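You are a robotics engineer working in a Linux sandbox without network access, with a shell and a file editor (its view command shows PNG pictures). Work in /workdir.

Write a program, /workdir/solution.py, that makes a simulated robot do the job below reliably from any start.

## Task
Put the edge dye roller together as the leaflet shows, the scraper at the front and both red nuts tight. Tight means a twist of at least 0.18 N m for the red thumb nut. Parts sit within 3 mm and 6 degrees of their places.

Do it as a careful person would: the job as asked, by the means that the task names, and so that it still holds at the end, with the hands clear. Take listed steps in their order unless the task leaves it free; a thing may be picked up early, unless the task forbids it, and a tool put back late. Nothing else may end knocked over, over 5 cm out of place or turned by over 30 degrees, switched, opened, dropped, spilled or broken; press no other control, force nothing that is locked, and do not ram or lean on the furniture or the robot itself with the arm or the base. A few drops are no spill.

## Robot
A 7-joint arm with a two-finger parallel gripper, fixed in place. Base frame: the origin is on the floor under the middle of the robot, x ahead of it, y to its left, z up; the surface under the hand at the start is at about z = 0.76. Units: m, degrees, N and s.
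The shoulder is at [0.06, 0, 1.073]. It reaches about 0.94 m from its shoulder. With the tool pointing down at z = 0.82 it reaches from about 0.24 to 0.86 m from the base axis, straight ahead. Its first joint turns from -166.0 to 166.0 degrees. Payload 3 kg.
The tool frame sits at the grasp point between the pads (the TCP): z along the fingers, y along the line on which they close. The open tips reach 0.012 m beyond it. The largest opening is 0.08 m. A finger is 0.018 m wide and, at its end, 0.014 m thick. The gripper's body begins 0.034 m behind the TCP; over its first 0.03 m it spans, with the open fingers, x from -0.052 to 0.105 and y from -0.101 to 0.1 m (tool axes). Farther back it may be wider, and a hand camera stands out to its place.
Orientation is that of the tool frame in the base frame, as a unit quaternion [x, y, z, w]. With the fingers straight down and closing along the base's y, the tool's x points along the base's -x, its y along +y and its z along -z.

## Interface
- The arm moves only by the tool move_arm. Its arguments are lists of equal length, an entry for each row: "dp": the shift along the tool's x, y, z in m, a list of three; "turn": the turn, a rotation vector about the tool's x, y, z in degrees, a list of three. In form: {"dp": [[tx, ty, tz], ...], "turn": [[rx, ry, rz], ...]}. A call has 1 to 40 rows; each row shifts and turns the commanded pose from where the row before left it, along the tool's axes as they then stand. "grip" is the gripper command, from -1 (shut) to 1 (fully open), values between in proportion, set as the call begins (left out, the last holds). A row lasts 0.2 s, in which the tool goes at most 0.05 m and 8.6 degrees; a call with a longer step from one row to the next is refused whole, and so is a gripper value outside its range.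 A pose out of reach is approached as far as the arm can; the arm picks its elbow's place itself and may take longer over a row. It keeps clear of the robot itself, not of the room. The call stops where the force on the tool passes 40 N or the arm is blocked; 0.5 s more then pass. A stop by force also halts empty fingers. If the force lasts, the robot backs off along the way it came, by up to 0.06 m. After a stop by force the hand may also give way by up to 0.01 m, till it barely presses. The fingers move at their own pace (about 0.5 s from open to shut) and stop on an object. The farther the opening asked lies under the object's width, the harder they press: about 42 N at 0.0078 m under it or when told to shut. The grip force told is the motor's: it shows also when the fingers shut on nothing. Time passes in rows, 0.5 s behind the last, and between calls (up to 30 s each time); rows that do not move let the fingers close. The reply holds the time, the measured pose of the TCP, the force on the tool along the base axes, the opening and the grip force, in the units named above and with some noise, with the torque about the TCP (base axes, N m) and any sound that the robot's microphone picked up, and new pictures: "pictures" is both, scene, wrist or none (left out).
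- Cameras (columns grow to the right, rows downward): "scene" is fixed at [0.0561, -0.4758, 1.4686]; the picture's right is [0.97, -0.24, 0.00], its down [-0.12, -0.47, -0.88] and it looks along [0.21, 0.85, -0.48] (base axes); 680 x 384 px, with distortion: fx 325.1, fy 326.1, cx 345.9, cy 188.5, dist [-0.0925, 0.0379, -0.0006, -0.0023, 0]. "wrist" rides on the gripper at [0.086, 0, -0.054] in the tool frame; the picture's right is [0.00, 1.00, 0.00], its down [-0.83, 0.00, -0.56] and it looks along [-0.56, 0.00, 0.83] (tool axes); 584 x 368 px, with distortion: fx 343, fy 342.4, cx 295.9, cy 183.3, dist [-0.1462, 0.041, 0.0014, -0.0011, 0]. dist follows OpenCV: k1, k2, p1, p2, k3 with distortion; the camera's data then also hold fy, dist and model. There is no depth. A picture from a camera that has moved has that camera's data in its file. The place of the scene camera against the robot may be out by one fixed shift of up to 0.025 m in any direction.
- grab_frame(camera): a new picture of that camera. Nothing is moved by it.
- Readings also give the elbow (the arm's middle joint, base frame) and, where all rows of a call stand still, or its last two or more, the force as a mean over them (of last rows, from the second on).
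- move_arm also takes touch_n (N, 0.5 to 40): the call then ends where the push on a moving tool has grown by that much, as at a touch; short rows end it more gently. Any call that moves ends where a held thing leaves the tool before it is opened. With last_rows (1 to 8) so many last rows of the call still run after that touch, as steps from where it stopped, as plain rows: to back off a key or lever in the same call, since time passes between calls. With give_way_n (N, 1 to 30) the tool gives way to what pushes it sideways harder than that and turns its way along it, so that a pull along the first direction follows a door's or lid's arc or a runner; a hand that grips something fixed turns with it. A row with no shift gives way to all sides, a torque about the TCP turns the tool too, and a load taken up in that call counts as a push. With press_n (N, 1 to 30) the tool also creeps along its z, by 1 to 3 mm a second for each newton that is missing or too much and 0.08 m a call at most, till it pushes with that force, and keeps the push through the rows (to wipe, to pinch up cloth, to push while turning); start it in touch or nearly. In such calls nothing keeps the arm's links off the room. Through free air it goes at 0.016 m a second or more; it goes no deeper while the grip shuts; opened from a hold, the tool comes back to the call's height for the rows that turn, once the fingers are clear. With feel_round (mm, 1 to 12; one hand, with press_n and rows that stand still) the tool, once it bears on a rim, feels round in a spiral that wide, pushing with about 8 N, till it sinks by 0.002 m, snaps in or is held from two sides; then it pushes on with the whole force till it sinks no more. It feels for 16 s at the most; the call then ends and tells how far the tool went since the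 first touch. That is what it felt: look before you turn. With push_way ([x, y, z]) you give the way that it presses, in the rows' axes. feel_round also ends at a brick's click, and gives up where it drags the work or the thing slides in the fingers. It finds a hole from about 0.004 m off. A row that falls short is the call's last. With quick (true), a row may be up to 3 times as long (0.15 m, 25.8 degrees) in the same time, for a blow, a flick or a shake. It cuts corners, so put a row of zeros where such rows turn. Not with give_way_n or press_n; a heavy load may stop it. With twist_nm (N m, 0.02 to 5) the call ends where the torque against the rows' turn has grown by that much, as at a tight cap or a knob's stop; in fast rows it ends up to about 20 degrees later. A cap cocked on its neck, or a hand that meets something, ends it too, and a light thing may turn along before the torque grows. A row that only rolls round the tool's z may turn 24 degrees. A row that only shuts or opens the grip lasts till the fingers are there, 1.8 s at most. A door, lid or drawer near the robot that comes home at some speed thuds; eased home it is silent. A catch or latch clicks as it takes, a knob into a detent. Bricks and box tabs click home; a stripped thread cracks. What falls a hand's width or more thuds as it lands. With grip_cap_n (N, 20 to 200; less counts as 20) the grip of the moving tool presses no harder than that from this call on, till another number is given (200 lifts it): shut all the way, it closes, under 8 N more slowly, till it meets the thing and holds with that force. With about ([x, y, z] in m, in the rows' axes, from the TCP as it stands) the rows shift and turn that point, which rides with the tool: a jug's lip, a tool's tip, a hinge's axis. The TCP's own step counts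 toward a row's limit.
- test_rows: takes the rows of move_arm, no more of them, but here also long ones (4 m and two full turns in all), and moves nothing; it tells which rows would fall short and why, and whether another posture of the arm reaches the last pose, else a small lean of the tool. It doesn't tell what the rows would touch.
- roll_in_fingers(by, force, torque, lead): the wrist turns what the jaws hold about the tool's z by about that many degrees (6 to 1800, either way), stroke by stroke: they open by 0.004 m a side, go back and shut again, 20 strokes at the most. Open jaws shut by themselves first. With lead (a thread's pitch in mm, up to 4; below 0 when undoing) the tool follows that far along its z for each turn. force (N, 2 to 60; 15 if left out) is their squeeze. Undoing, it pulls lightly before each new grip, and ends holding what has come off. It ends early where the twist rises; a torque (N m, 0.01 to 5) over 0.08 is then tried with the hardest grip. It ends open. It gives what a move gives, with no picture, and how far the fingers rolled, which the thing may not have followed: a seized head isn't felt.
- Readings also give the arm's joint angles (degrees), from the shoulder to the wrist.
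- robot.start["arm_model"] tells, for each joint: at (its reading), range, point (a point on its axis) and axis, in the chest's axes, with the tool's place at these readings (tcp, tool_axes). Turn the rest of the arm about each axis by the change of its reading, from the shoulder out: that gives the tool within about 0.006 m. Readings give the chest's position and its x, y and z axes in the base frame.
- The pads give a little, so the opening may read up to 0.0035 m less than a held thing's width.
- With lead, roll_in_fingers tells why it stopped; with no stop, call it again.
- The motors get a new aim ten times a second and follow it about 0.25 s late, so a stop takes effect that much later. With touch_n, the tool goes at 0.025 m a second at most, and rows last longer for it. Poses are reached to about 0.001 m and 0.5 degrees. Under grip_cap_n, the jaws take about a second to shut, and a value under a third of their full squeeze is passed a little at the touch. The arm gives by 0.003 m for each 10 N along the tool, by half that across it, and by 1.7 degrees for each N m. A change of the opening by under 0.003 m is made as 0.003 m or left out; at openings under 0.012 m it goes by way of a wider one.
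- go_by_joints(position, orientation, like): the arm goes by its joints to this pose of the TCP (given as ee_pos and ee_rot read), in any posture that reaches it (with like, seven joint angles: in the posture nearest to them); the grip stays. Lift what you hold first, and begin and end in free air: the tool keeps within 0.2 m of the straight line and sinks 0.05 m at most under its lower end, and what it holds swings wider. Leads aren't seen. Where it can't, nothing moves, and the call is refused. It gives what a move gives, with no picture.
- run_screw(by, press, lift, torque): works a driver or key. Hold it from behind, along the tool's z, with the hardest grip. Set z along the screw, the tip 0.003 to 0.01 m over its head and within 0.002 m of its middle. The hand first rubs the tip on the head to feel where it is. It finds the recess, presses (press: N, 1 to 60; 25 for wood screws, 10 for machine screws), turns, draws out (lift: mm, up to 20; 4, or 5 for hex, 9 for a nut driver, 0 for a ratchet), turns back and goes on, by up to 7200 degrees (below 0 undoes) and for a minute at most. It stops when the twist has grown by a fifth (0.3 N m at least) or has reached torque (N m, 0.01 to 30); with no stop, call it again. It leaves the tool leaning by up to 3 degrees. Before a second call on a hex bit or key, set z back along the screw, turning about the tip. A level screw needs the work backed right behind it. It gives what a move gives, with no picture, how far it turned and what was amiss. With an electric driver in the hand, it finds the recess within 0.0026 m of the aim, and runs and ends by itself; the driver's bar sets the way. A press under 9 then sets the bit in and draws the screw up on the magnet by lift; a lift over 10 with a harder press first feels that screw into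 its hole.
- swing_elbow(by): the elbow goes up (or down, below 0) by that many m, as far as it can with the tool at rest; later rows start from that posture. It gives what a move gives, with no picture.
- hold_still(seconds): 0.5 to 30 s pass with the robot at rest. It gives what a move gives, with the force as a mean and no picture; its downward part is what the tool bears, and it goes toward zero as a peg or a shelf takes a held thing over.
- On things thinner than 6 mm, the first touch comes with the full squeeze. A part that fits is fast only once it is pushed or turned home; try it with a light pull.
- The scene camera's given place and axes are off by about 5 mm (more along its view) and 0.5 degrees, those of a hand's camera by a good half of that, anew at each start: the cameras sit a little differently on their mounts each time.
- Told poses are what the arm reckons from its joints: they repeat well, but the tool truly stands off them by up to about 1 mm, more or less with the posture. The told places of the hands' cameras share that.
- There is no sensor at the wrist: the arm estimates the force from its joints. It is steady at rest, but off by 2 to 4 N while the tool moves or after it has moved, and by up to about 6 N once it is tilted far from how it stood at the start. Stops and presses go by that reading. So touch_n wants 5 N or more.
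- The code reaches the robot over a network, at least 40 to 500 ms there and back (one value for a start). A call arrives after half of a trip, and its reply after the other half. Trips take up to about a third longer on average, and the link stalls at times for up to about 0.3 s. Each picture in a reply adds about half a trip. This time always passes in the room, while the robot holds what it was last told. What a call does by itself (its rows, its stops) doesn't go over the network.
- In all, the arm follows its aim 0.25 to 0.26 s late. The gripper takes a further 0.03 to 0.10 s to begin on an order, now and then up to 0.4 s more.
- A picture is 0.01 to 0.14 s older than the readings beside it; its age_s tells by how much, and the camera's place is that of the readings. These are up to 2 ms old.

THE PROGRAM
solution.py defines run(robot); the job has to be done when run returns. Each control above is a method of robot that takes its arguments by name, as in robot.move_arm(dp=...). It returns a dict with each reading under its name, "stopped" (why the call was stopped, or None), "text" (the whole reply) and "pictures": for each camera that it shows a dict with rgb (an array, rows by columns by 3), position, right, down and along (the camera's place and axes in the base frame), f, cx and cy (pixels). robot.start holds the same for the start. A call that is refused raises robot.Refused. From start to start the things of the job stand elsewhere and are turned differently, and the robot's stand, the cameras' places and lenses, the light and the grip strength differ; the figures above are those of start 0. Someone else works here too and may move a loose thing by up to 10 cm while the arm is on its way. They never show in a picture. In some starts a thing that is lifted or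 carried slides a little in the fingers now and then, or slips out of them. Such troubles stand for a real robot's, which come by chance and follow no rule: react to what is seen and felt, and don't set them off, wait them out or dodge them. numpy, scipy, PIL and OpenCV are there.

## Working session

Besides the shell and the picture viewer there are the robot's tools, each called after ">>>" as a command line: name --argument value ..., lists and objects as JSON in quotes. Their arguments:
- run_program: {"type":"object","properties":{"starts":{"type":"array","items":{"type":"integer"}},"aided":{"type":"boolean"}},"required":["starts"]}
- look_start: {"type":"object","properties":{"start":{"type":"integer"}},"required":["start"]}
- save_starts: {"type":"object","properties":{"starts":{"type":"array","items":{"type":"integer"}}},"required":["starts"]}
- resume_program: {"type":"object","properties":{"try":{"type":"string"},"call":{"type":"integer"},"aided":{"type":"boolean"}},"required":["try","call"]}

Start 0 reads:
t: 0.0
ee_pos: [0.3301, 0.3909, 1.0563]
ee_rot: [0.0, 1.0, 0.0, 0.0]
wrist_force: [0.0, 0.0, 0.0]
torque: [0.0, 0.0, 0.0]
gripper_width: 0.08
grip_force: 0.0
joint angles: [55.0, -11.4, 0.4, 133.7, 0.1, 57.7, 55.3]
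elbow: [0.07, 0.0161, 1.399]
chest position: [0.0, 0.0, 1.0729]
chest axes: [[1.0, 0.0, 0.0], [0.0, 1.0, 0.0], [0.0, 0.0, 1.0]]
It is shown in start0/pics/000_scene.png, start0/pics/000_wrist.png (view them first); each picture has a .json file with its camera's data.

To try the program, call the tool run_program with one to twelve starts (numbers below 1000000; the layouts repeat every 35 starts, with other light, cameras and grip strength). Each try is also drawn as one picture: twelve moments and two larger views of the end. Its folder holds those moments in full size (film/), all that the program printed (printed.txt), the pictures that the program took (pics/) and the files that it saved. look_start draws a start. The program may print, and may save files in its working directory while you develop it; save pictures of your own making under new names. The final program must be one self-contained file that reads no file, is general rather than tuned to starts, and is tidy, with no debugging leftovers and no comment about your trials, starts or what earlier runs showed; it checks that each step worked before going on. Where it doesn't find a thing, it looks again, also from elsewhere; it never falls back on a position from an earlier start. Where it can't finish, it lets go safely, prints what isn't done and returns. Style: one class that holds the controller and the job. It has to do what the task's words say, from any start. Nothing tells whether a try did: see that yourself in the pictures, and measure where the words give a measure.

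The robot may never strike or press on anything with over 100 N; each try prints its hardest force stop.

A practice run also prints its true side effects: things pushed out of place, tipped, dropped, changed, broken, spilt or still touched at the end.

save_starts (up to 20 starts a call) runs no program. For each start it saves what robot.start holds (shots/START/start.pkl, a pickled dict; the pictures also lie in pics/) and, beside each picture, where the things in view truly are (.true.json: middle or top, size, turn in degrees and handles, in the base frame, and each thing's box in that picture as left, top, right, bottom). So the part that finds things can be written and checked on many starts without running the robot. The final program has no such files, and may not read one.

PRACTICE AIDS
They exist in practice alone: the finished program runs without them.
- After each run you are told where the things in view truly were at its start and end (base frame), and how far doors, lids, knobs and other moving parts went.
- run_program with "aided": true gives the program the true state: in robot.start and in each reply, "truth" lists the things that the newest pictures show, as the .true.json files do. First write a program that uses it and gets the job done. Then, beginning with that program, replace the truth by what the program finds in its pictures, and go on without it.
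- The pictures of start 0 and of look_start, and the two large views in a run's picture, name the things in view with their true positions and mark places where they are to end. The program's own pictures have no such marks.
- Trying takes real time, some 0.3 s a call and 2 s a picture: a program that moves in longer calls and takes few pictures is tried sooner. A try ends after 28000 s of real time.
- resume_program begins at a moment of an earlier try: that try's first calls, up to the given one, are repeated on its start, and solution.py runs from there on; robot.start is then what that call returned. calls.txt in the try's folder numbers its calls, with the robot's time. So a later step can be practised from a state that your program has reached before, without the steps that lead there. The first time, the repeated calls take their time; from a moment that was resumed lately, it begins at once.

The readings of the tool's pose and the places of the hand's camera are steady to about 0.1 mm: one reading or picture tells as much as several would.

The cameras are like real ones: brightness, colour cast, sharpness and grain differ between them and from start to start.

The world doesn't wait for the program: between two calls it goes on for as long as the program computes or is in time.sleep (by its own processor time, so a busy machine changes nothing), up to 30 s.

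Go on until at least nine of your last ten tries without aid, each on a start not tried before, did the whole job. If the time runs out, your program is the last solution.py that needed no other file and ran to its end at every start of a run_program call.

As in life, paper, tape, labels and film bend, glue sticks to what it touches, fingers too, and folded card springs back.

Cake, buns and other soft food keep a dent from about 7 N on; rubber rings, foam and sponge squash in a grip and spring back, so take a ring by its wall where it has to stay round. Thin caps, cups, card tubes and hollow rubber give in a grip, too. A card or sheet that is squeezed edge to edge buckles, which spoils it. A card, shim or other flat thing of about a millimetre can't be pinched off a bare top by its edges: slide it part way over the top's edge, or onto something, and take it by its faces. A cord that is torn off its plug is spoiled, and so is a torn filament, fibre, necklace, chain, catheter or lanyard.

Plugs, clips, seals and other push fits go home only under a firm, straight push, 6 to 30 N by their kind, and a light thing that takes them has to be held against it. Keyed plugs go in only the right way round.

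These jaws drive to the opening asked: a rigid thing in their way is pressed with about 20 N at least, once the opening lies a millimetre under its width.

```bash
cd /workdir && ls -laR . | head -50 && cat start0/pics/*.json
```

```text
.:
total 16
drwxr-xr-x  4 agent agent 4096 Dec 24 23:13 .
drwxr-xr-x 22 root  root  4096 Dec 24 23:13 ..
drwxr-xr-x  2 agent agent 4096 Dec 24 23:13 pics
drwxr-xr-x  3 agent agent 4096 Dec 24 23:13 start0

./pics:
total 8
drwxr-xr-x 2 agent agent 4096 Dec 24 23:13 .
drwxr-xr-x 4 agent agent 4096 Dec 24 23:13 ..

./start0:
total 12
drwxr-xr-x 3 agent agent 4096 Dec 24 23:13 .
drwxr-xr-x 4 agent agent 4096 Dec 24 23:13 ..
drwxr-xr-x 2 agent agent 4096 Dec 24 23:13 pics

./start0/pics:
total 692
drwxr-xr-x 2 agent agent   4096 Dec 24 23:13 .
drwxr-xr-x 3 agent agent   4096 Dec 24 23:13 ..
-rw-r--r-- 1 agent agent    279 Jan  1  1970 000_scene.json
-rw-r--r-- 1 agent agent 370299 Jan  1  1970 000_scene.png
-rw-r--r-- 1 agent agent    273 Jan  1  1970 000_wrist.json
-rw-r--r-- 1 agent agent 318422 Jan  1  1970 000_wrist.png
{"position": [0.0561, -0.4758, 1.4686], "right": [0.9699, -0.2436, 0.0], "down": [-0.1179, -0.4692, -0.8752], "along": [0.2132, 0.8488, -0.4838], "f": 325.1, "cx": 345.9, "cy": 188.5, "fy": 326.1, "dist": [-0.0925, 0.0379, -0.0006, -0.0023, 0], "model": "radial", "age_s": 0.025}{"position": [0.2443, 0.3916, 1.1114], "right": [-0.0005, 1.0, 0.0005], "down": [0.8267, 0.0001, 0.5625], "along": [0.5625, 0.0007, -0.8267], "f": 343.0, "cx": 295.9, "cy": 183.3, "fy": 342.4, "dist": [-0.1462, 0.041, 0.0014, -0.0011, 0], "model": "radial", "age_s": 0.042}
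```

View /workdir/start0/pics/000_scene.png

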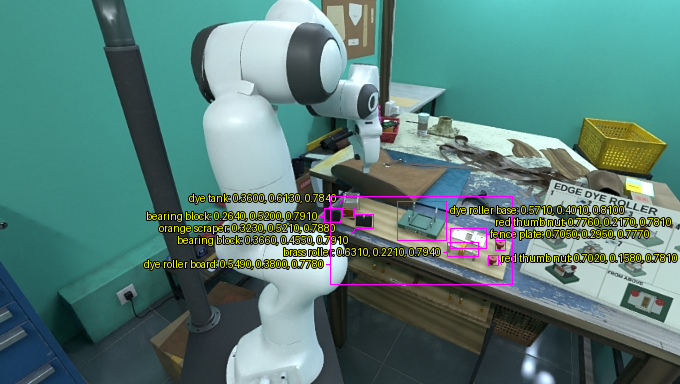

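View /workdir/start0/pics/000_wrist.png

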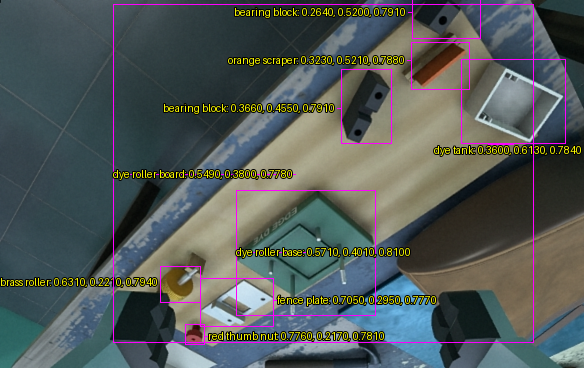

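>>> save_starts --starts '[0,1,2,3,4,5,6,7,8,9,10,11,12,13,14,15,16,17,18,19]'

```text
shots/0: start.pkl, pics/000_scene.true.json, pics/000_wrist.true.json
shots/1: start.pkl, pics/000_scene.true.json, pics/000_wrist.true.json
shots/2: start.pkl, pics/000_scene.true.json, pics/000_wrist.true.json
shots/3: start.pkl, pics/000_scene.true.json, pics/000_wrist.true.json
shots/4: start.pkl, pics/000_scene.true.json, pics/000_wrist.true.json
shots/5: start.pkl, pics/000_scene.true.json, pics/000_wrist.true.json
shots/6: start.pkl, pics/000_scene.true.json, pics/000_wrist.true.json
shots/7: start.pkl, pics/000_scene.true.json, pics/000_wrist.true.json
shots/8: start.pkl, pics/000_scene.true.json, pics/000_wrist.true.json
shots/9: start.pkl, pics/000_scene.true.json, pics/000_wrist.true.json
shots/10: start.pkl, pics/000_scene.true.json, pics/000_wrist.true.json
shots/11: start.pkl, pics/000_scene.true.json, pics/000_wrist.true.json
shots/12: start.pkl, pics/000_scene.true.json, pics/000_wrist.true.json
shots/13: start.pkl, pics/000_scene.true.json, pics/000_wrist.true.json
shots/14: start.pkl, pics/000_scene.true.json, pics/000_wrist.true.json
shots/15: start.pkl, pics/000_scene.true.json, pics/000_wrist.true.json
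shots/16: start.pkl, pics/000_scene.true.json, pics/000_wrist.true.json
shots/17: start.pkl, pics/000_scene.true.json, pics/000_wrist.true.json
shots/18: start.pkl, pics/000_scene.true.json, pics/000_wrist.true.json
shots/19: start.pkl, pics/000_scene.true.json, pics/000_wrist.true.json
```

>>> look_start --start 1

```text
t: 0.0
ee_pos: [0.4476, -0.1182, 1.0345]
ee_rot: [0.0, 1.0, 0.0, 0.0]
wrist_force: [0.0, 0.0, 0.0]
torque: [0.0, 0.0, 0.0]
gripper_width: 0.08
grip_force: 0.1
joint angles: [-10.2, -22.5, -6.7, 147.7, -3.1, 54.7, -14.5]
elbow: [0.0138, -0.0012, 1.3963]
chest position: [-0.0, -0.0001, 1.0729]
chest axes: [[1.0, 0.0004, 0.0], [-0.0004, 1.0, 0.0], [0.0, 0.0, 1.0]]
pictures: runs/002_start1/pics/000_scene.png, runs/002_start1/pics/000_wrist.png
```

```bash
cd /workdir && ls -R shots/0 runs; cat shots/0/pics/*.true.json; python3 -c "
import pickle
d=pickle.load(open('shots/0/start.pkl','rb'))
for k,v in d.items():
    if k=='pictures':
        for c,p in v.items(): print(c,{kk:(vv.shape if hasattr(vv,'shape') else vv) for kk,vv in p.items()})
    else: print(k,v)
"; nproc; free -g; python3 -V; pip list 2>/dev/null
```

```text
runs:
002_start1

runs/002_start1:
pics

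runs/002_start1/pics:
000_scene.json
000_scene.png
000_wrist.json
000_wrist.png

shots/0:
pics
start.pkl

shots/0/pics:
000_scene.json
000_scene.png
000_scene.true.json
000_wrist.json
000_wrist.png
000_wrist.true.json
{"time_s": 0.0, "things": [{"name": "dye tank", "centre": [0.36, 0.613, 0.784], "size": [0.056, 0.076, 0.03], "yaw": -19.0, "tilt": 0, "foot_top_z": [0.769, 0.799], "box": [343, 193, 359, 209]}, {"name": "orange scraper", "centre": [0.323, 0.521, 0.788], "size": [0.048, 0.003, 0.038], "yaw": -45.0, "tilt": 0, "foot_top_z": [0.769, 0.807], "box": [342, 207, 354, 217]}, {"name": "bearing block", "centre": [0.264, 0.52, 0.791], "size": [0.014, 0.06, 0.044], "yaw": -121.0, "tilt": 0, "foot_top_z": [0.769, 0.813], "box": [324, 208, 341, 222]}, {"name": "bearing block", "centre": [0.366, 0.455, 0.791], "size": [0.014, 0.06, 0.044], "yaw": 68.0, "tilt": 0, "foot_top_z": [0.769, 0.813], "box": [355, 214, 373, 228]}, {"name": "brass roller", "centre": [0.631, 0.221, 0.794], "size": [0.1, 0.044, 0.044], "yaw": -45.0, "tilt": 0, "foot_top_z": [0.772, 0.816], "box": [447, 242, 478, 256]}, {"name": "fence plate", "centre": [0.705, 0.295, 0.777], "size": [0.11, 0.06, 0.016], "yaw": -45.0, "tilt": 0, "foot_top_z": [0.769, 0.785], "box": [450, 228, 486, 248]}, {"name": "red thumb nut", "centre": [0.702, 0.158, 0.781], "size": [0.028, 0.028, 0.025], "yaw": -121.0, "tilt": 0, "foot_top_z": [0.769, 0.794], "box": [488, 255, 498, 265]}, {"name": "red thumb nut", "centre": [0.776, 0.217, 0.781], "size": [0.028, 0.028, 0.025], "yaw": -45.0, "tilt": 0, "foot_top_z": [0.769, 0.794], "box": [495, 240, 505, 250]}, {"name": "dye roller board", "centre": [0.549, 0.38, 0.778], "size": [0.62, 0.21, 0.037], "yaw": -45.0, "tilt": 0, "foot_top_z": [0.76, 0.797], "box": [330, 196, 512, 284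]}, {"name": "dye roller base", "centre": [0.571, 0.401, 0.81], "size": [0.15, 0.11, 0.082], "yaw": -45.0, "tilt": 0, "foot_top_z": [0.769, 0.851], "box": [397, 201, 446, 240]}]}{"time_s": 0.0, "things": [{"name": "dye tank", "centre": [0.36, 0.613, 0.784], "size": [0.056, 0.076, 0.03], "yaw": -19.0, "tilt": 0, "foot_top_z": [0.769, 0.799], "box": [461, 59, 565, 143]}, {"name": "orange scraper", "centre": [0.323, 0.521, 0.788], "size": [0.048, 0.003, 0.038], "yaw": -45.0, "tilt": 0, "foot_top_z": [0.769, 0.807], "box": [411, 42, 469, 89]}, {"name": "bearing block", "centre": [0.264, 0.52, 0.791], "size": [0.014, 0.06, 0.044], "yaw": -121.0, "tilt": 0, "foot_top_z": [0.769, 0.813], "box": [412, -16, 480, 38]}, {"name": "bearing block", "centre": [0.366, 0.455, 0.791], "size": [0.014, 0.06, 0.044], "yaw": 68.0, "tilt": 0, "foot_top_z": [0.769, 0.813], "box": [341, 69, 391, 143]}, {"name": "brass roller", "centre": [0.631, 0.221, 0.794], "size": [0.1, 0.044, 0.044], "yaw": -45.0, "tilt": 0, "foot_top_z": [0.772, 0.816], "box": [160, 266, 200, 302]}, {"name": "fence plate", "centre": [0.705, 0.295, 0.777], "size": [0.11, 0.06, 0.016], "yaw": -45.0, "tilt": 0, "foot_top_z": [0.769, 0.785], "box": [200, 278, 273, 326]}, {"name": "red thumb nut", "centre": [0.702, 0.158, 0.781], "size": [0.028, 0.028, 0.025], "yaw": -121.0, "tilt": 0, "foot_top_z": [0.769, 0.794]}, {"name": "red thumb nut", "centre": [0.776, 0.217, 0.781], "size": [0.028, 0.028, 0.025], "yaw": -45.0, "tilt": 0, "foot_top_z": [0.769, 0.794], "box": [185, 324, 204, 344]}, {"name": "dye roller board", "centre": [0.549, 0.38, 0.778], "size": [0.62, 0.21, 0.037], "yaw": -45.0, "tilt": 0, "foot_top_z": [0.76, 0.797], "box": [113, 4, 533, 342]}, {"name": "dye roller base", "centre": [0.571, 0.401, 0.81], "size": [0.15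, 0.11, 0.082], "yaw": -45.0, "tilt": 0, "foot_top_z": [0.769, 0.851], "box": [236, 190, 375, 315]}]}stopped None
text t: 0.0
ee_pos: [0.3301, 0.3909, 1.0563]
ee_rot: [0.0, 1.0, 0.0, 0.0]
wrist_force: [0.0, 0.0, 0.0]
torque: [0.0, 0.0, 0.0]
gripper_width: 0.08
grip_force: 0.0
joint angles: [55.0, -11.4, 0.4, 133.7, 0.1, 57.7, 55.3]
elbow: [0.07, 0.0161, 1.399]
chest position: [0.0, 0.0, 1.0729]
chest axes: [[1.0, 0.0, 0.0], [0.0, 1.0, 0.0], [0.0, 0.0, 1.0]]
t 0.0
ee_pos [0.3301, 0.3909, 1.0563]
ee_rot [0.0, 1.0, 0.0, 0.0]
wrist_force [0.0, 0.0, 0.0]
torque [0.0, 0.0, 0.0]
gripper_width 0.08
grip_force 0.0
joint angles [55.0, -11.4, 0.4, 133.7, 0.1, 57.7, 55.3]
elbow [0.07, 0.0161, 1.399]
chest position [0.0, 0.0, 1.0729]
chest axes [[1.0, 0.0, 0.0], [0.0, 1.0, 0.0], [0.0, 0.0, 1.0]]
scene {'position': (3,), 'right': (3,), 'down': (3,), 'along': (3,), 'f': 325.1, 'cx': 345.9, 'cy': 188.5, 'fy': 326.1, 'dist': (5,), 'model': 'radial', 'age_s': 0.025, 'rgb': (384, 680, 3)}
wrist {'position': (3,), 'right': (3,), 'down': (3,), 'along': (3,), 'f': 343.0, 'cx': 295.9, 'cy': 183.3, 'fy': 342.4, 'dist': (5,), 'model': 'radial', 'age_s': 0.042, 'rgb': (368, 584, 3)}
arm_model {'at': [54.99, -11.36, 0.35, 133.71, 0.08, 57.65, 55.29], 'range': [[-164.0, 164.0], [-99.0, 99.0], [-164.0, 164.0], [6.0, 174.0], [-164.0, 164.0], [-33.0, 179.0], [-209.0, 119.0]], 'point': [[0.06, 0.0, 0.0], [0.06, 0.0, 0.0], [0.0243, -0.051, 0.3098], [0.0703, 0.0155, 0.3261], [0.2801, 0.3186, 0.1903], [0.2801, 0.3186, 0.1903], [0.3302, 0.3909, 0.0833]], 'axis': [[0.0, 0.0, 1.0], [-0.819, 0.5738, 0.0], [-0.1131, -0.1614, 0.9804], [-0.8225, 0.5688, -0.0012], [0.4811, 0.6945, -0.535], [-0.822, 0.5695, 0.0], [0.0, 0.0001, -1.0]], 'slides': [False, False, False, False, False, False, False], 'tcp': [0.3302, 0.3909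, -0.0167], 'tool_axes': [[-1.0, 0.0001, 0.0], [0.0001, 1.0, 0.0001], [0.0, 0.0001, -1.0]]}
2
               total        used        free      shared  buff/cache   available
Mem:               3           0           3           0           0           3
Swap:              0           0           0
Python 3.13.15
```

View /workdir/runs/002_start1/pics/000_scene.png

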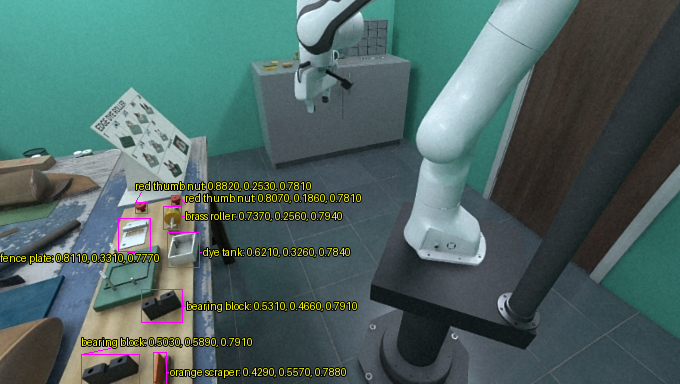

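View /workdir/runs/002_start1/pics/000_wrist.png

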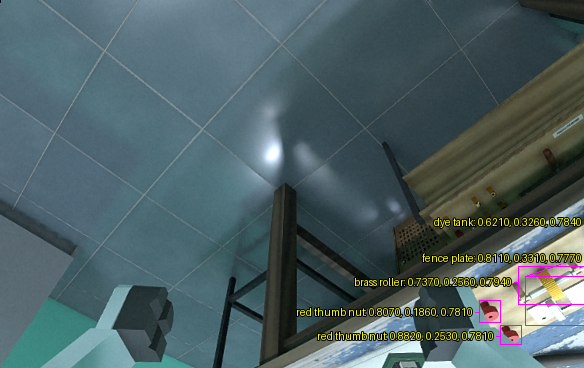

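>>> save_starts --starts '[20,21,22,23,24,25,26,27,28,29,30,31,32,33,34,35,36,37,38,39]'

```text
shots/20: start.pkl, pics/000_scene.true.json, pics/000_wrist.true.json
shots/21: start.pkl, pics/000_scene.true.json, pics/000_wrist.true.json
shots/22: start.pkl, pics/000_scene.true.json, pics/000_wrist.true.json
shots/23: start.pkl, pics/000_scene.true.json, pics/000_wrist.true.json
shots/24: start.pkl, pics/000_scene.true.json, pics/000_wrist.true.json
shots/25: start.pkl, pics/000_scene.true.json, pics/000_wrist.true.json
shots/26: start.pkl, pics/000_scene.true.json, pics/000_wrist.true.json
shots/27: start.pkl, pics/000_scene.true.json, pics/000_wrist.true.json
shots/28: start.pkl, pics/000_scene.true.json, pics/000_wrist.true.json
shots/29: start.pkl, pics/000_scene.true.json, pics/000_wrist.true.json
shots/30: start.pkl, pics/000_scene.true.json, pics/000_wrist.true.json
shots/31: start.pkl, pics/000_scene.true.json, pics/000_wrist.true.json
shots/32: start.pkl, pics/000_scene.true.json, pics/000_wrist.true.json
shots/33: start.pkl, pics/000_scene.true.json, pics/000_wrist.true.json
shots/34: start.pkl, pics/000_scene.true.json, pics/000_wrist.true.json
shots/35: start.pkl, pics/000_scene.true.json, pics/000_wrist.true.json
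shots/36: start.pkl, pics/000_scene.true.json, pics/000_wrist.true.json
shots/37: start.pkl, pics/000_scene.true.json, pics/000_wrist.true.json
shots/38: start.pkl, pics/000_scene.true.json, pics/000_wrist.true.json
shots/39: start.pkl, pics/000_scene.true.json, pics/000_wrist.true.json
```

```bash
cd /workdir && mkdir -p tools view && cat > tools/sheet.py <<'E'
import pickle, json, numpy as np, cv2
ims=[];imw=[]
for s in range(40):
    d=pickle.load(open(f'shots/{s}/start.pkl','rb'))
    th={}
    for c in ('scene','wrist'):
        for t in json.load(open(f'shots/{s}/pics/000_{c}.true.json'))['things']:
            th[(t['name'],tuple(t['centre']))]=t
    b=[t for t in th.values() if t['name']=='dye roller board']
    sc=d['pictures']['scene']
    print(s,d['ee_pos'],d['ee_rot'],'cam',np.round(sc['position'],2),np.round(sc['along'],2),sc['rgb'].shape,round(sc['f']),d['pictures']['wrist']['rgb'].shape,round(d['pictures']['wrist']['f']),'board',(b[0]['centre'],b[0]['yaw'],b[0]['size']) if b else None,len(th), d['arm_model']['point'][0], d['text'].split('chest position:')[1].split('\n')[0])
    for c,l in (('scene',ims),('wrist',imw)):
        im=cv2.resize(d['pictures'][c]['rgb'],(480,272),interpolation=cv2.INTER_AREA).copy()
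        cv2.putText(im,str(s),(5,20),0,0.7,(255,255,0),2);l.append(im)
for n,l in (('scene',ims),('wrist',imw)):
  for k in range(2):
    cv2.imwrite(f'view/{n}{k}.png',np.vstack([np.hstack(l[k*20+i*4:k*20+i*4+4]) for i in range(5)])[:,:,::-1])
E
python3 tools/sheet.py
```

```text
0 [0.3301, 0.3909, 1.0563] [0.0, 1.0, 0.0, 0.0] cam [ 0.06 -0.48  1.47] [ 0.21  0.85 -0.48] (384, 680, 3) 325 (368, 584, 3) 343 board ([0.549, 0.38, 0.778], -45.0, [0.62, 0.21, 0.037]) 10 [0.06, 0.0, 0.0]  [0.0, 0.0, 1.0729]
1 [0.4476, -0.1182, 1.0345] [0.0, 1.0, 0.0, 0.0] cam [0.06 0.63 1.31] [ 0.31 -0.76 -0.57] (384, 680, 3) 284 (368, 584, 3) 343 board None 8 [0.06, 0.0, 0.0]  [-0.0, -0.0001, 1.0729]
2 [0.3172, 0.461, 1.0781] [-0.001, 1.0, 0.0, 0.0] cam [ 0.42 -0.48  1.47] [ 0.6   0.54 -0.59] (384, 680, 3) 259 (368, 584, 3) 343 board ([0.514, 0.345, 0.778], -45.0, [0.62, 0.21, 0.037]) 10 [0.06, 0.0, 0.0]  [0.0, -0.0001, 1.0731]
3 [0.3807, 0.3012, 1.0574] [-0.001, 1.0, 0.0, 0.0] cam [ 0.07 -0.48  1.48] [ 0.6   0.76 -0.23] (384, 680, 3) 302 (368, 584, 3) 343 board ([0.585, 0.274, 0.778], -45.0, [0.62, 0.21, 0.037]) 10 [0.06, 0.0, 0.0]  [0.0, -0.0001, 1.0731]
4 [0.4276, 0.1698, 1.0766] [0.0, 1.0, 0.0, 0.0] cam [0.41 0.64 1.46] [ 0.27 -0.48 -0.84] (384, 680, 3) 270 (368, 584, 3) 343 board None 8 [0.06, 0.0, 0.0]  [-0.0, 0.0, 1.0731]
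5 [0.4225, -0.1706, 1.0705] [0.0, 1.0, 0.0, 0.0] cam [0.07 0.48 1.31] [ 0.66 -0.69 -0.29] (384, 680, 3) 297 (368, 584, 3) 343 board None 8 [0.06, 0.0, 0.0]  [0.0001, 0.0001, 1.073]
6 [0.4213, 0.0391, 1.0479] [0.0, 1.0, 0.0, 0.0] cam [0.24 0.64 1.3 ] [ 0.73 -0.28 -0.62] (384, 680, 3) 261 (368, 584, 3) 343 board None 8 [0.06, 0.0, 0.0]  [-0.0001, -0.0001, 1.0729]
7 [0.4085, -0.0645, 1.0752] [0.002, 1.0, 0.0, 0.0] cam [0.24 0.64 1.31] [ 0.7  -0.4  -0.59] (384, 680, 3) 296 (368, 584, 3) 343 board None 8 [0.06, 0.0, 0.0]  [-0.0, -0.0, 1.0732]
8 [0.4203, -0.1036, 1.0187] [-0.001, 1.0, 0.0, 0.0] cam [0.41 0.49 1.46] [ 0.36 -0.37 -0.86] (384, 680, 3) 245 (368, 584, 3) 343 board None 8 [0.06, 0.0, 0.0]  [-0.0001, 0.0001, 1.0731]
9 [0.4627, -0.1277, 1.1049] [0.0, 1.0, -0.001, 0.0] cam [0.23 0.63 1.3 ] [ 0.4  -0.66 -0.64] (384, 680, 3) 284 (368, 584, 3) 343 board None 8 [0.06, 0.0, 0.0]  [0.0001, -0.0001, 1.0729]
10 [0.3424, 0.4429, 1.0704] [0.0, 1.0, 0.0, 0.0] cam [ 0.24 -0.64  1.47] [ 0.8   0.4  -0.45] (384, 680, 3) 225 (368, 584, 3) 343 board ([0.549, 0.45, 0.778], -45.0, [0.62, 0.21, 0.037]) 10 [0.06, 0.0, 0.0]  [-0.0, 0.0001, 1.0731]
11 [0.4589, 0.0322, 1.0725] [0.0, 1.0, -0.001, 0.0] cam [0.23 0.63 1.3 ] [ 0.24 -0.65 -0.72] (384, 680, 3) 260 (368, 584, 3) 343 board None 8 [0.06, 0.0, 0.0]  [-0.0, 0.0, 1.0729]
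12 [0.3878, 0.1348, 1.0873] [0.0, 1.0, 0.0, 0.0] cam [0.22 0.63 1.3 ] [ 0.13 -0.69 -0.72] (384, 680, 3) 285 (368, 584, 3) 343 board None 8 [0.06, 0.0, 0.0]  [-0.0001, 0.0001, 1.0731]
13 [0.3678, 0.4224, 1.0614] [0.0, 1.0, 0.0, 0.0] cam [0.42 0.64 1.3 ] [ 0.71 -0.24 -0.66] (384, 680, 3) 224 (368, 584, 3) 343 board ([0.655, 0.344, 0.778], -45.0, [0.62, 0.21, 0.037]) 10 [0.06, 0.0, 0.0]  [-0.0, 0.0001, 1.0731]
14 [0.4027, 0.3607, 1.067] [-0.001, 1.0, 0.001, 0.001] cam [ 0.07 -0.64  1.47] [ 0.71  0.38 -0.59] (384, 680, 3) 305 (368, 584, 3) 343 board ([0.655, 0.345, 0.778], -45.0, [0.62, 0.21, 0.037]) 10 [0.06, 0.0, 0.0]  [-0.0, 0.0001, 1.073]
15 [0.3959, 0.109, 1.0695] [0.0, 1.0, 0.0, 0.0] cam [0.41 0.49 1.46] [ 0.44 -0.31 -0.84] (384, 680, 3) 298 (368, 584, 3) 343 board ([0.62, 0.238, 0.778], -45.0, [0.62, 0.21, 0.037]) 10 [0.06, 0.0, 0.0]  [-0.0001, -0.0, 1.0729]
16 [0.4975, 0.0254, 1.0375] [0.0, 1.0, 0.0, 0.0] cam [0.24 0.64 1.3 ] [ 0.53 -0.34 -0.78] (384, 680, 3) 274 (368, 584, 3) 343 board None 8 [0.06, 0.0, 0.0]  [0.0001, 0.0, 1.0731]
17 [0.3621, 0.3222, 1.0313] [0.001, 1.0, -0.001, -0.001] cam [ 0.07 -0.5   1.46] [ 0.74  0.12 -0.66] (384, 680, 3) 224 (368, 584, 3) 343 board ([0.549, 0.45, 0.778], -45.0, [0.62, 0.21, 0.037]) 10 [0.06, 0.0, 0.0]  [-0.0002, 0.0001, 1.0729]
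18 [0.4771, 0.0894, 1.0147] [-0.001, 1.0, 0.0, 0.0] cam [0.24 0.65 1.31] [ 0.81 -0.04 -0.59] (384, 680, 3) 224 (368, 584, 3) 343 board ([0.62, 0.38, 0.778], -45.0, [0.62, 0.21, 0.037]) 10 [0.06, 0.0, 0.0]  [-0.0, -0.0001, 1.0732]
19 [0.1875, 0.4232, 1.081] [-0.001, 1.0, 0.0, 0.0] cam [0.39 0.64 1.3 ] [-0.28 -0.44 -0.85] (384, 680, 3) 244 (368, 584, 3) 343 board None 8 [0.06, 0.0, 0.0]  [0.0001, 0.0001, 1.0729]
20 [0.1615, 0.487, 1.0731] [0.0, 1.0, 0.0, 0.0] cam [0.41 0.64 1.46] [ 0.19 -0.46 -0.87] (384, 680, 3) 289 (368, 584, 3) 343 board None 8 [0.06, 0.0, 0.0]  [0.0001, 0.0001, 1.0728]
21 [0.4164, 0.2954, 1.105] [0.003, 1.0, 0.002, 0.001] cam [0.41 0.64 1.46] [ 0.45 -0.27 -0.85] (384, 680, 3) 308 (368, 584, 3) 343 board ([0.655, 0.415, 0.778], -45.0, [0.62, 0.21, 0.037]) 10 [0.06, 0.0, 0.0]  [-0.0002, 0.0, 1.0729]
22 [0.3841, 0.0951, 1.0595] [0.0, 1.0, 0.0, 0.0] cam [0.06 0.48 1.3 ] [ 0.32 -0.66 -0.68] (384, 680, 3) 313 (368, 584, 3) 343 board ([0.62, 0.309, 0.778], -45.0, [0.62, 0.21, 0.037]) 10 [0.06, 0.0, 0.0]  [-0.0, -0.0, 1.073]
23 [0.2041, 0.3495, 1.106] [-0.001, 1.0, 0.0, -0.001] cam [0.4  0.64 1.46] [-0.13 -0.41 -0.9 ] (384, 680, 3) 343 (368, 584, 3) 343 board None 8 [0.06, 0.0, 0.0]  [0.0, -0.0001, 1.073]
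24 [0.4491, 0.0415, 1.119] [0.0, 1.0, -0.001, -0.001] cam [0.22 0.63 1.46] [-0.15 -0.62 -0.77] (384, 680, 3) 249 (368, 584, 3) 343 board None 8 [0.06, 0.0, 0.0]  [0.0001, -0.0001, 1.0731]
25 [0.1543, 0.4997, 1.1109] [0.0, 1.0, 0.0, 0.0] cam [ 0.39 -0.62  1.48] [-0.26  0.95 -0.17] (384, 680, 3) 257 (368, 584, 3) 343 board None 8 [0.06, 0.0, 0.0]  [-0.0, 0.0, 1.0729]
26 [0.3773, 0.3049, 1.0168] [0.0, 1.0, 0.0, 0.0] cam [ 0.22 -0.48  1.31] [ 0.01  0.85 -0.53] (384, 680, 3) 344 (368, 584, 3) 343 board ([0.62, 0.38, 0.778], -45.0, [0.62, 0.21, 0.037]) 10 [0.06, 0.0, 0.0]  [-0.0, 0.0002, 1.0728]
27 [0.1216, 0.419, 1.0738] [0.0, 1.0, 0.0, 0.0] cam [ 0.41 -0.63  1.31] [ 0.37  0.84 -0.41] (384, 680, 3) 263 (368, 584, 3) 343 board None 8 [0.06, 0.0, 0.0]  [-0.0001, 0.0001, 1.073]
28 [0.2223, 0.3965, 1.0273] [0.0, 1.0, 0.0, 0.0] cam [0.39 0.49 1.3 ] [-0.26 -0.39 -0.88] (384, 680, 3) 274 (368, 584, 3) 343 board None 8 [0.06, 0.0, 0.0]  [-0.0, 0.0001, 1.0728]
29 [0.3934, 0.3415, 1.121] [0.001, 1.0, 0.001, -0.001] cam [0.07 0.65 1.46] [ 0.62  0.05 -0.78] (384, 680, 3) 290 (368, 584, 3) 343 board ([0.549, 0.45, 0.778], -45.0, [0.62, 0.21, 0.037]) 10 [0.06, 0.0, 0.0]  [0.0001, 0.0, 1.073]
30 [0.3655, 0.3196, 1.0582] [0.001, 1.0, 0.001, 0.0] cam [0.22 0.49 1.3 ] [ 0.12 -0.44 -0.89] (384, 680, 3) 275 (368, 584, 3) 343 board ([0.691, 0.38, 0.778], -45.0, [0.62, 0.21, 0.037]) 9 [0.06, 0.0, 0.0]  [0.0002, -0.0002, 1.0729]
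31 [0.4847, -0.0198, 1.0276] [-0.001, 1.0, 0.0, 0.0] cam [0.22 0.63 1.46] [ 0.  -0.6 -0.8] (384, 680, 3) 309 (368, 584, 3) 343 board ([0.655, 0.274, 0.778], -45.0, [0.62, 0.21, 0.037]) 10 [0.06, 0.0, 0.0]  [0.0001, -0.0, 1.0733]
32 [0.5151, -0.023, 1.0298] [0.0, 1.0, 0.0, 0.0] cam [0.23 0.49 1.3 ] [ 0.28 -0.49 -0.82] (384, 680, 3) 230 (368, 584, 3) 343 board None 8 [0.06, 0.0, 0.0]  [-0.0, -0.0002, 1.0731]
33 [0.3638, 0.3677, 1.086] [-0.001, 1.0, 0.0, 0.0] cam [0.42 0.64 1.46] [ 0.54 -0.2  -0.82] (384, 680, 3) 270 (368, 584, 3) 343 board ([0.62, 0.309, 0.778], -45.0, [0.62, 0.21, 0.037]) 10 [0.06, 0.0, 0.0]  [0.0001, -0.0, 1.073]
34 [0.3504, 0.3817, 1.0645] [0.0, 1.0, 0.0, 0.0] cam [0.23 0.63 1.3 ] [ 0.2  -0.55 -0.81] (384, 680, 3) 267 (368, 584, 3) 343 board ([0.62, 0.451, 0.778], -45.0, [0.62, 0.21, 0.037]) 10 [0.06, 0.0, 0.0]  [0.0, -0.0, 1.0731]
35 [0.4588, -0.0133, 1.0689] [0.001, 1.0, 0.0, 0.001] cam [0.24 0.49 1.3 ] [ 0.58 -0.21 -0.79] (384, 680, 3) 250 (368, 584, 3) 343 board None 8 [0.06, 0.0, 0.0]  [0.0001, -0.0, 1.0731]
36 [0.4045, 0.1644, 1.056] [0.0, 1.0, 0.0, 0.0] cam [ 0.05 -0.47  1.48] [-0.14  0.96 -0.22] (384, 680, 3) 240 (368, 584, 3) 343 board None 8 [0.06, 0.0, 0.0]  [-0.0, -0.0001, 1.0731]
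37 [0.494, 0.1912, 1.0471] [0.0, 1.0, 0.0, 0.0] cam [ 0.07 -0.64  1.46] [ 0.53  0.42 -0.74] (384, 680, 3) 260 (368, 584, 3) 343 board ([0.514, 0.345, 0.778], -45.0, [0.62, 0.21, 0.037]) 10 [0.06, 0.0, 0.0]  [-0.0001, -0.0001, 1.0731]
38 [0.4619, -0.0774, 1.1045] [0.0, 1.0, 0.0, 0.0] cam [0.41 0.49 1.46] [ 0.29 -0.43 -0.85] (384, 680, 3) 249 (368, 584, 3) 343 board None 8 [0.06, 0.0, 0.0]  [0.0001, -0.0001, 1.0731]
39 [0.5341, 0.0348, 1.0342] [0.0, 1.0, 0.001, 0.001] cam [0.39 0.64 1.46] [-0.27 -0.42 -0.87] (384, 680, 3) 313 (368, 584, 3) 343 board None 8 [0.06, 0.0, 0.0]  [-0.0, 0.0002, 1.0731]
```

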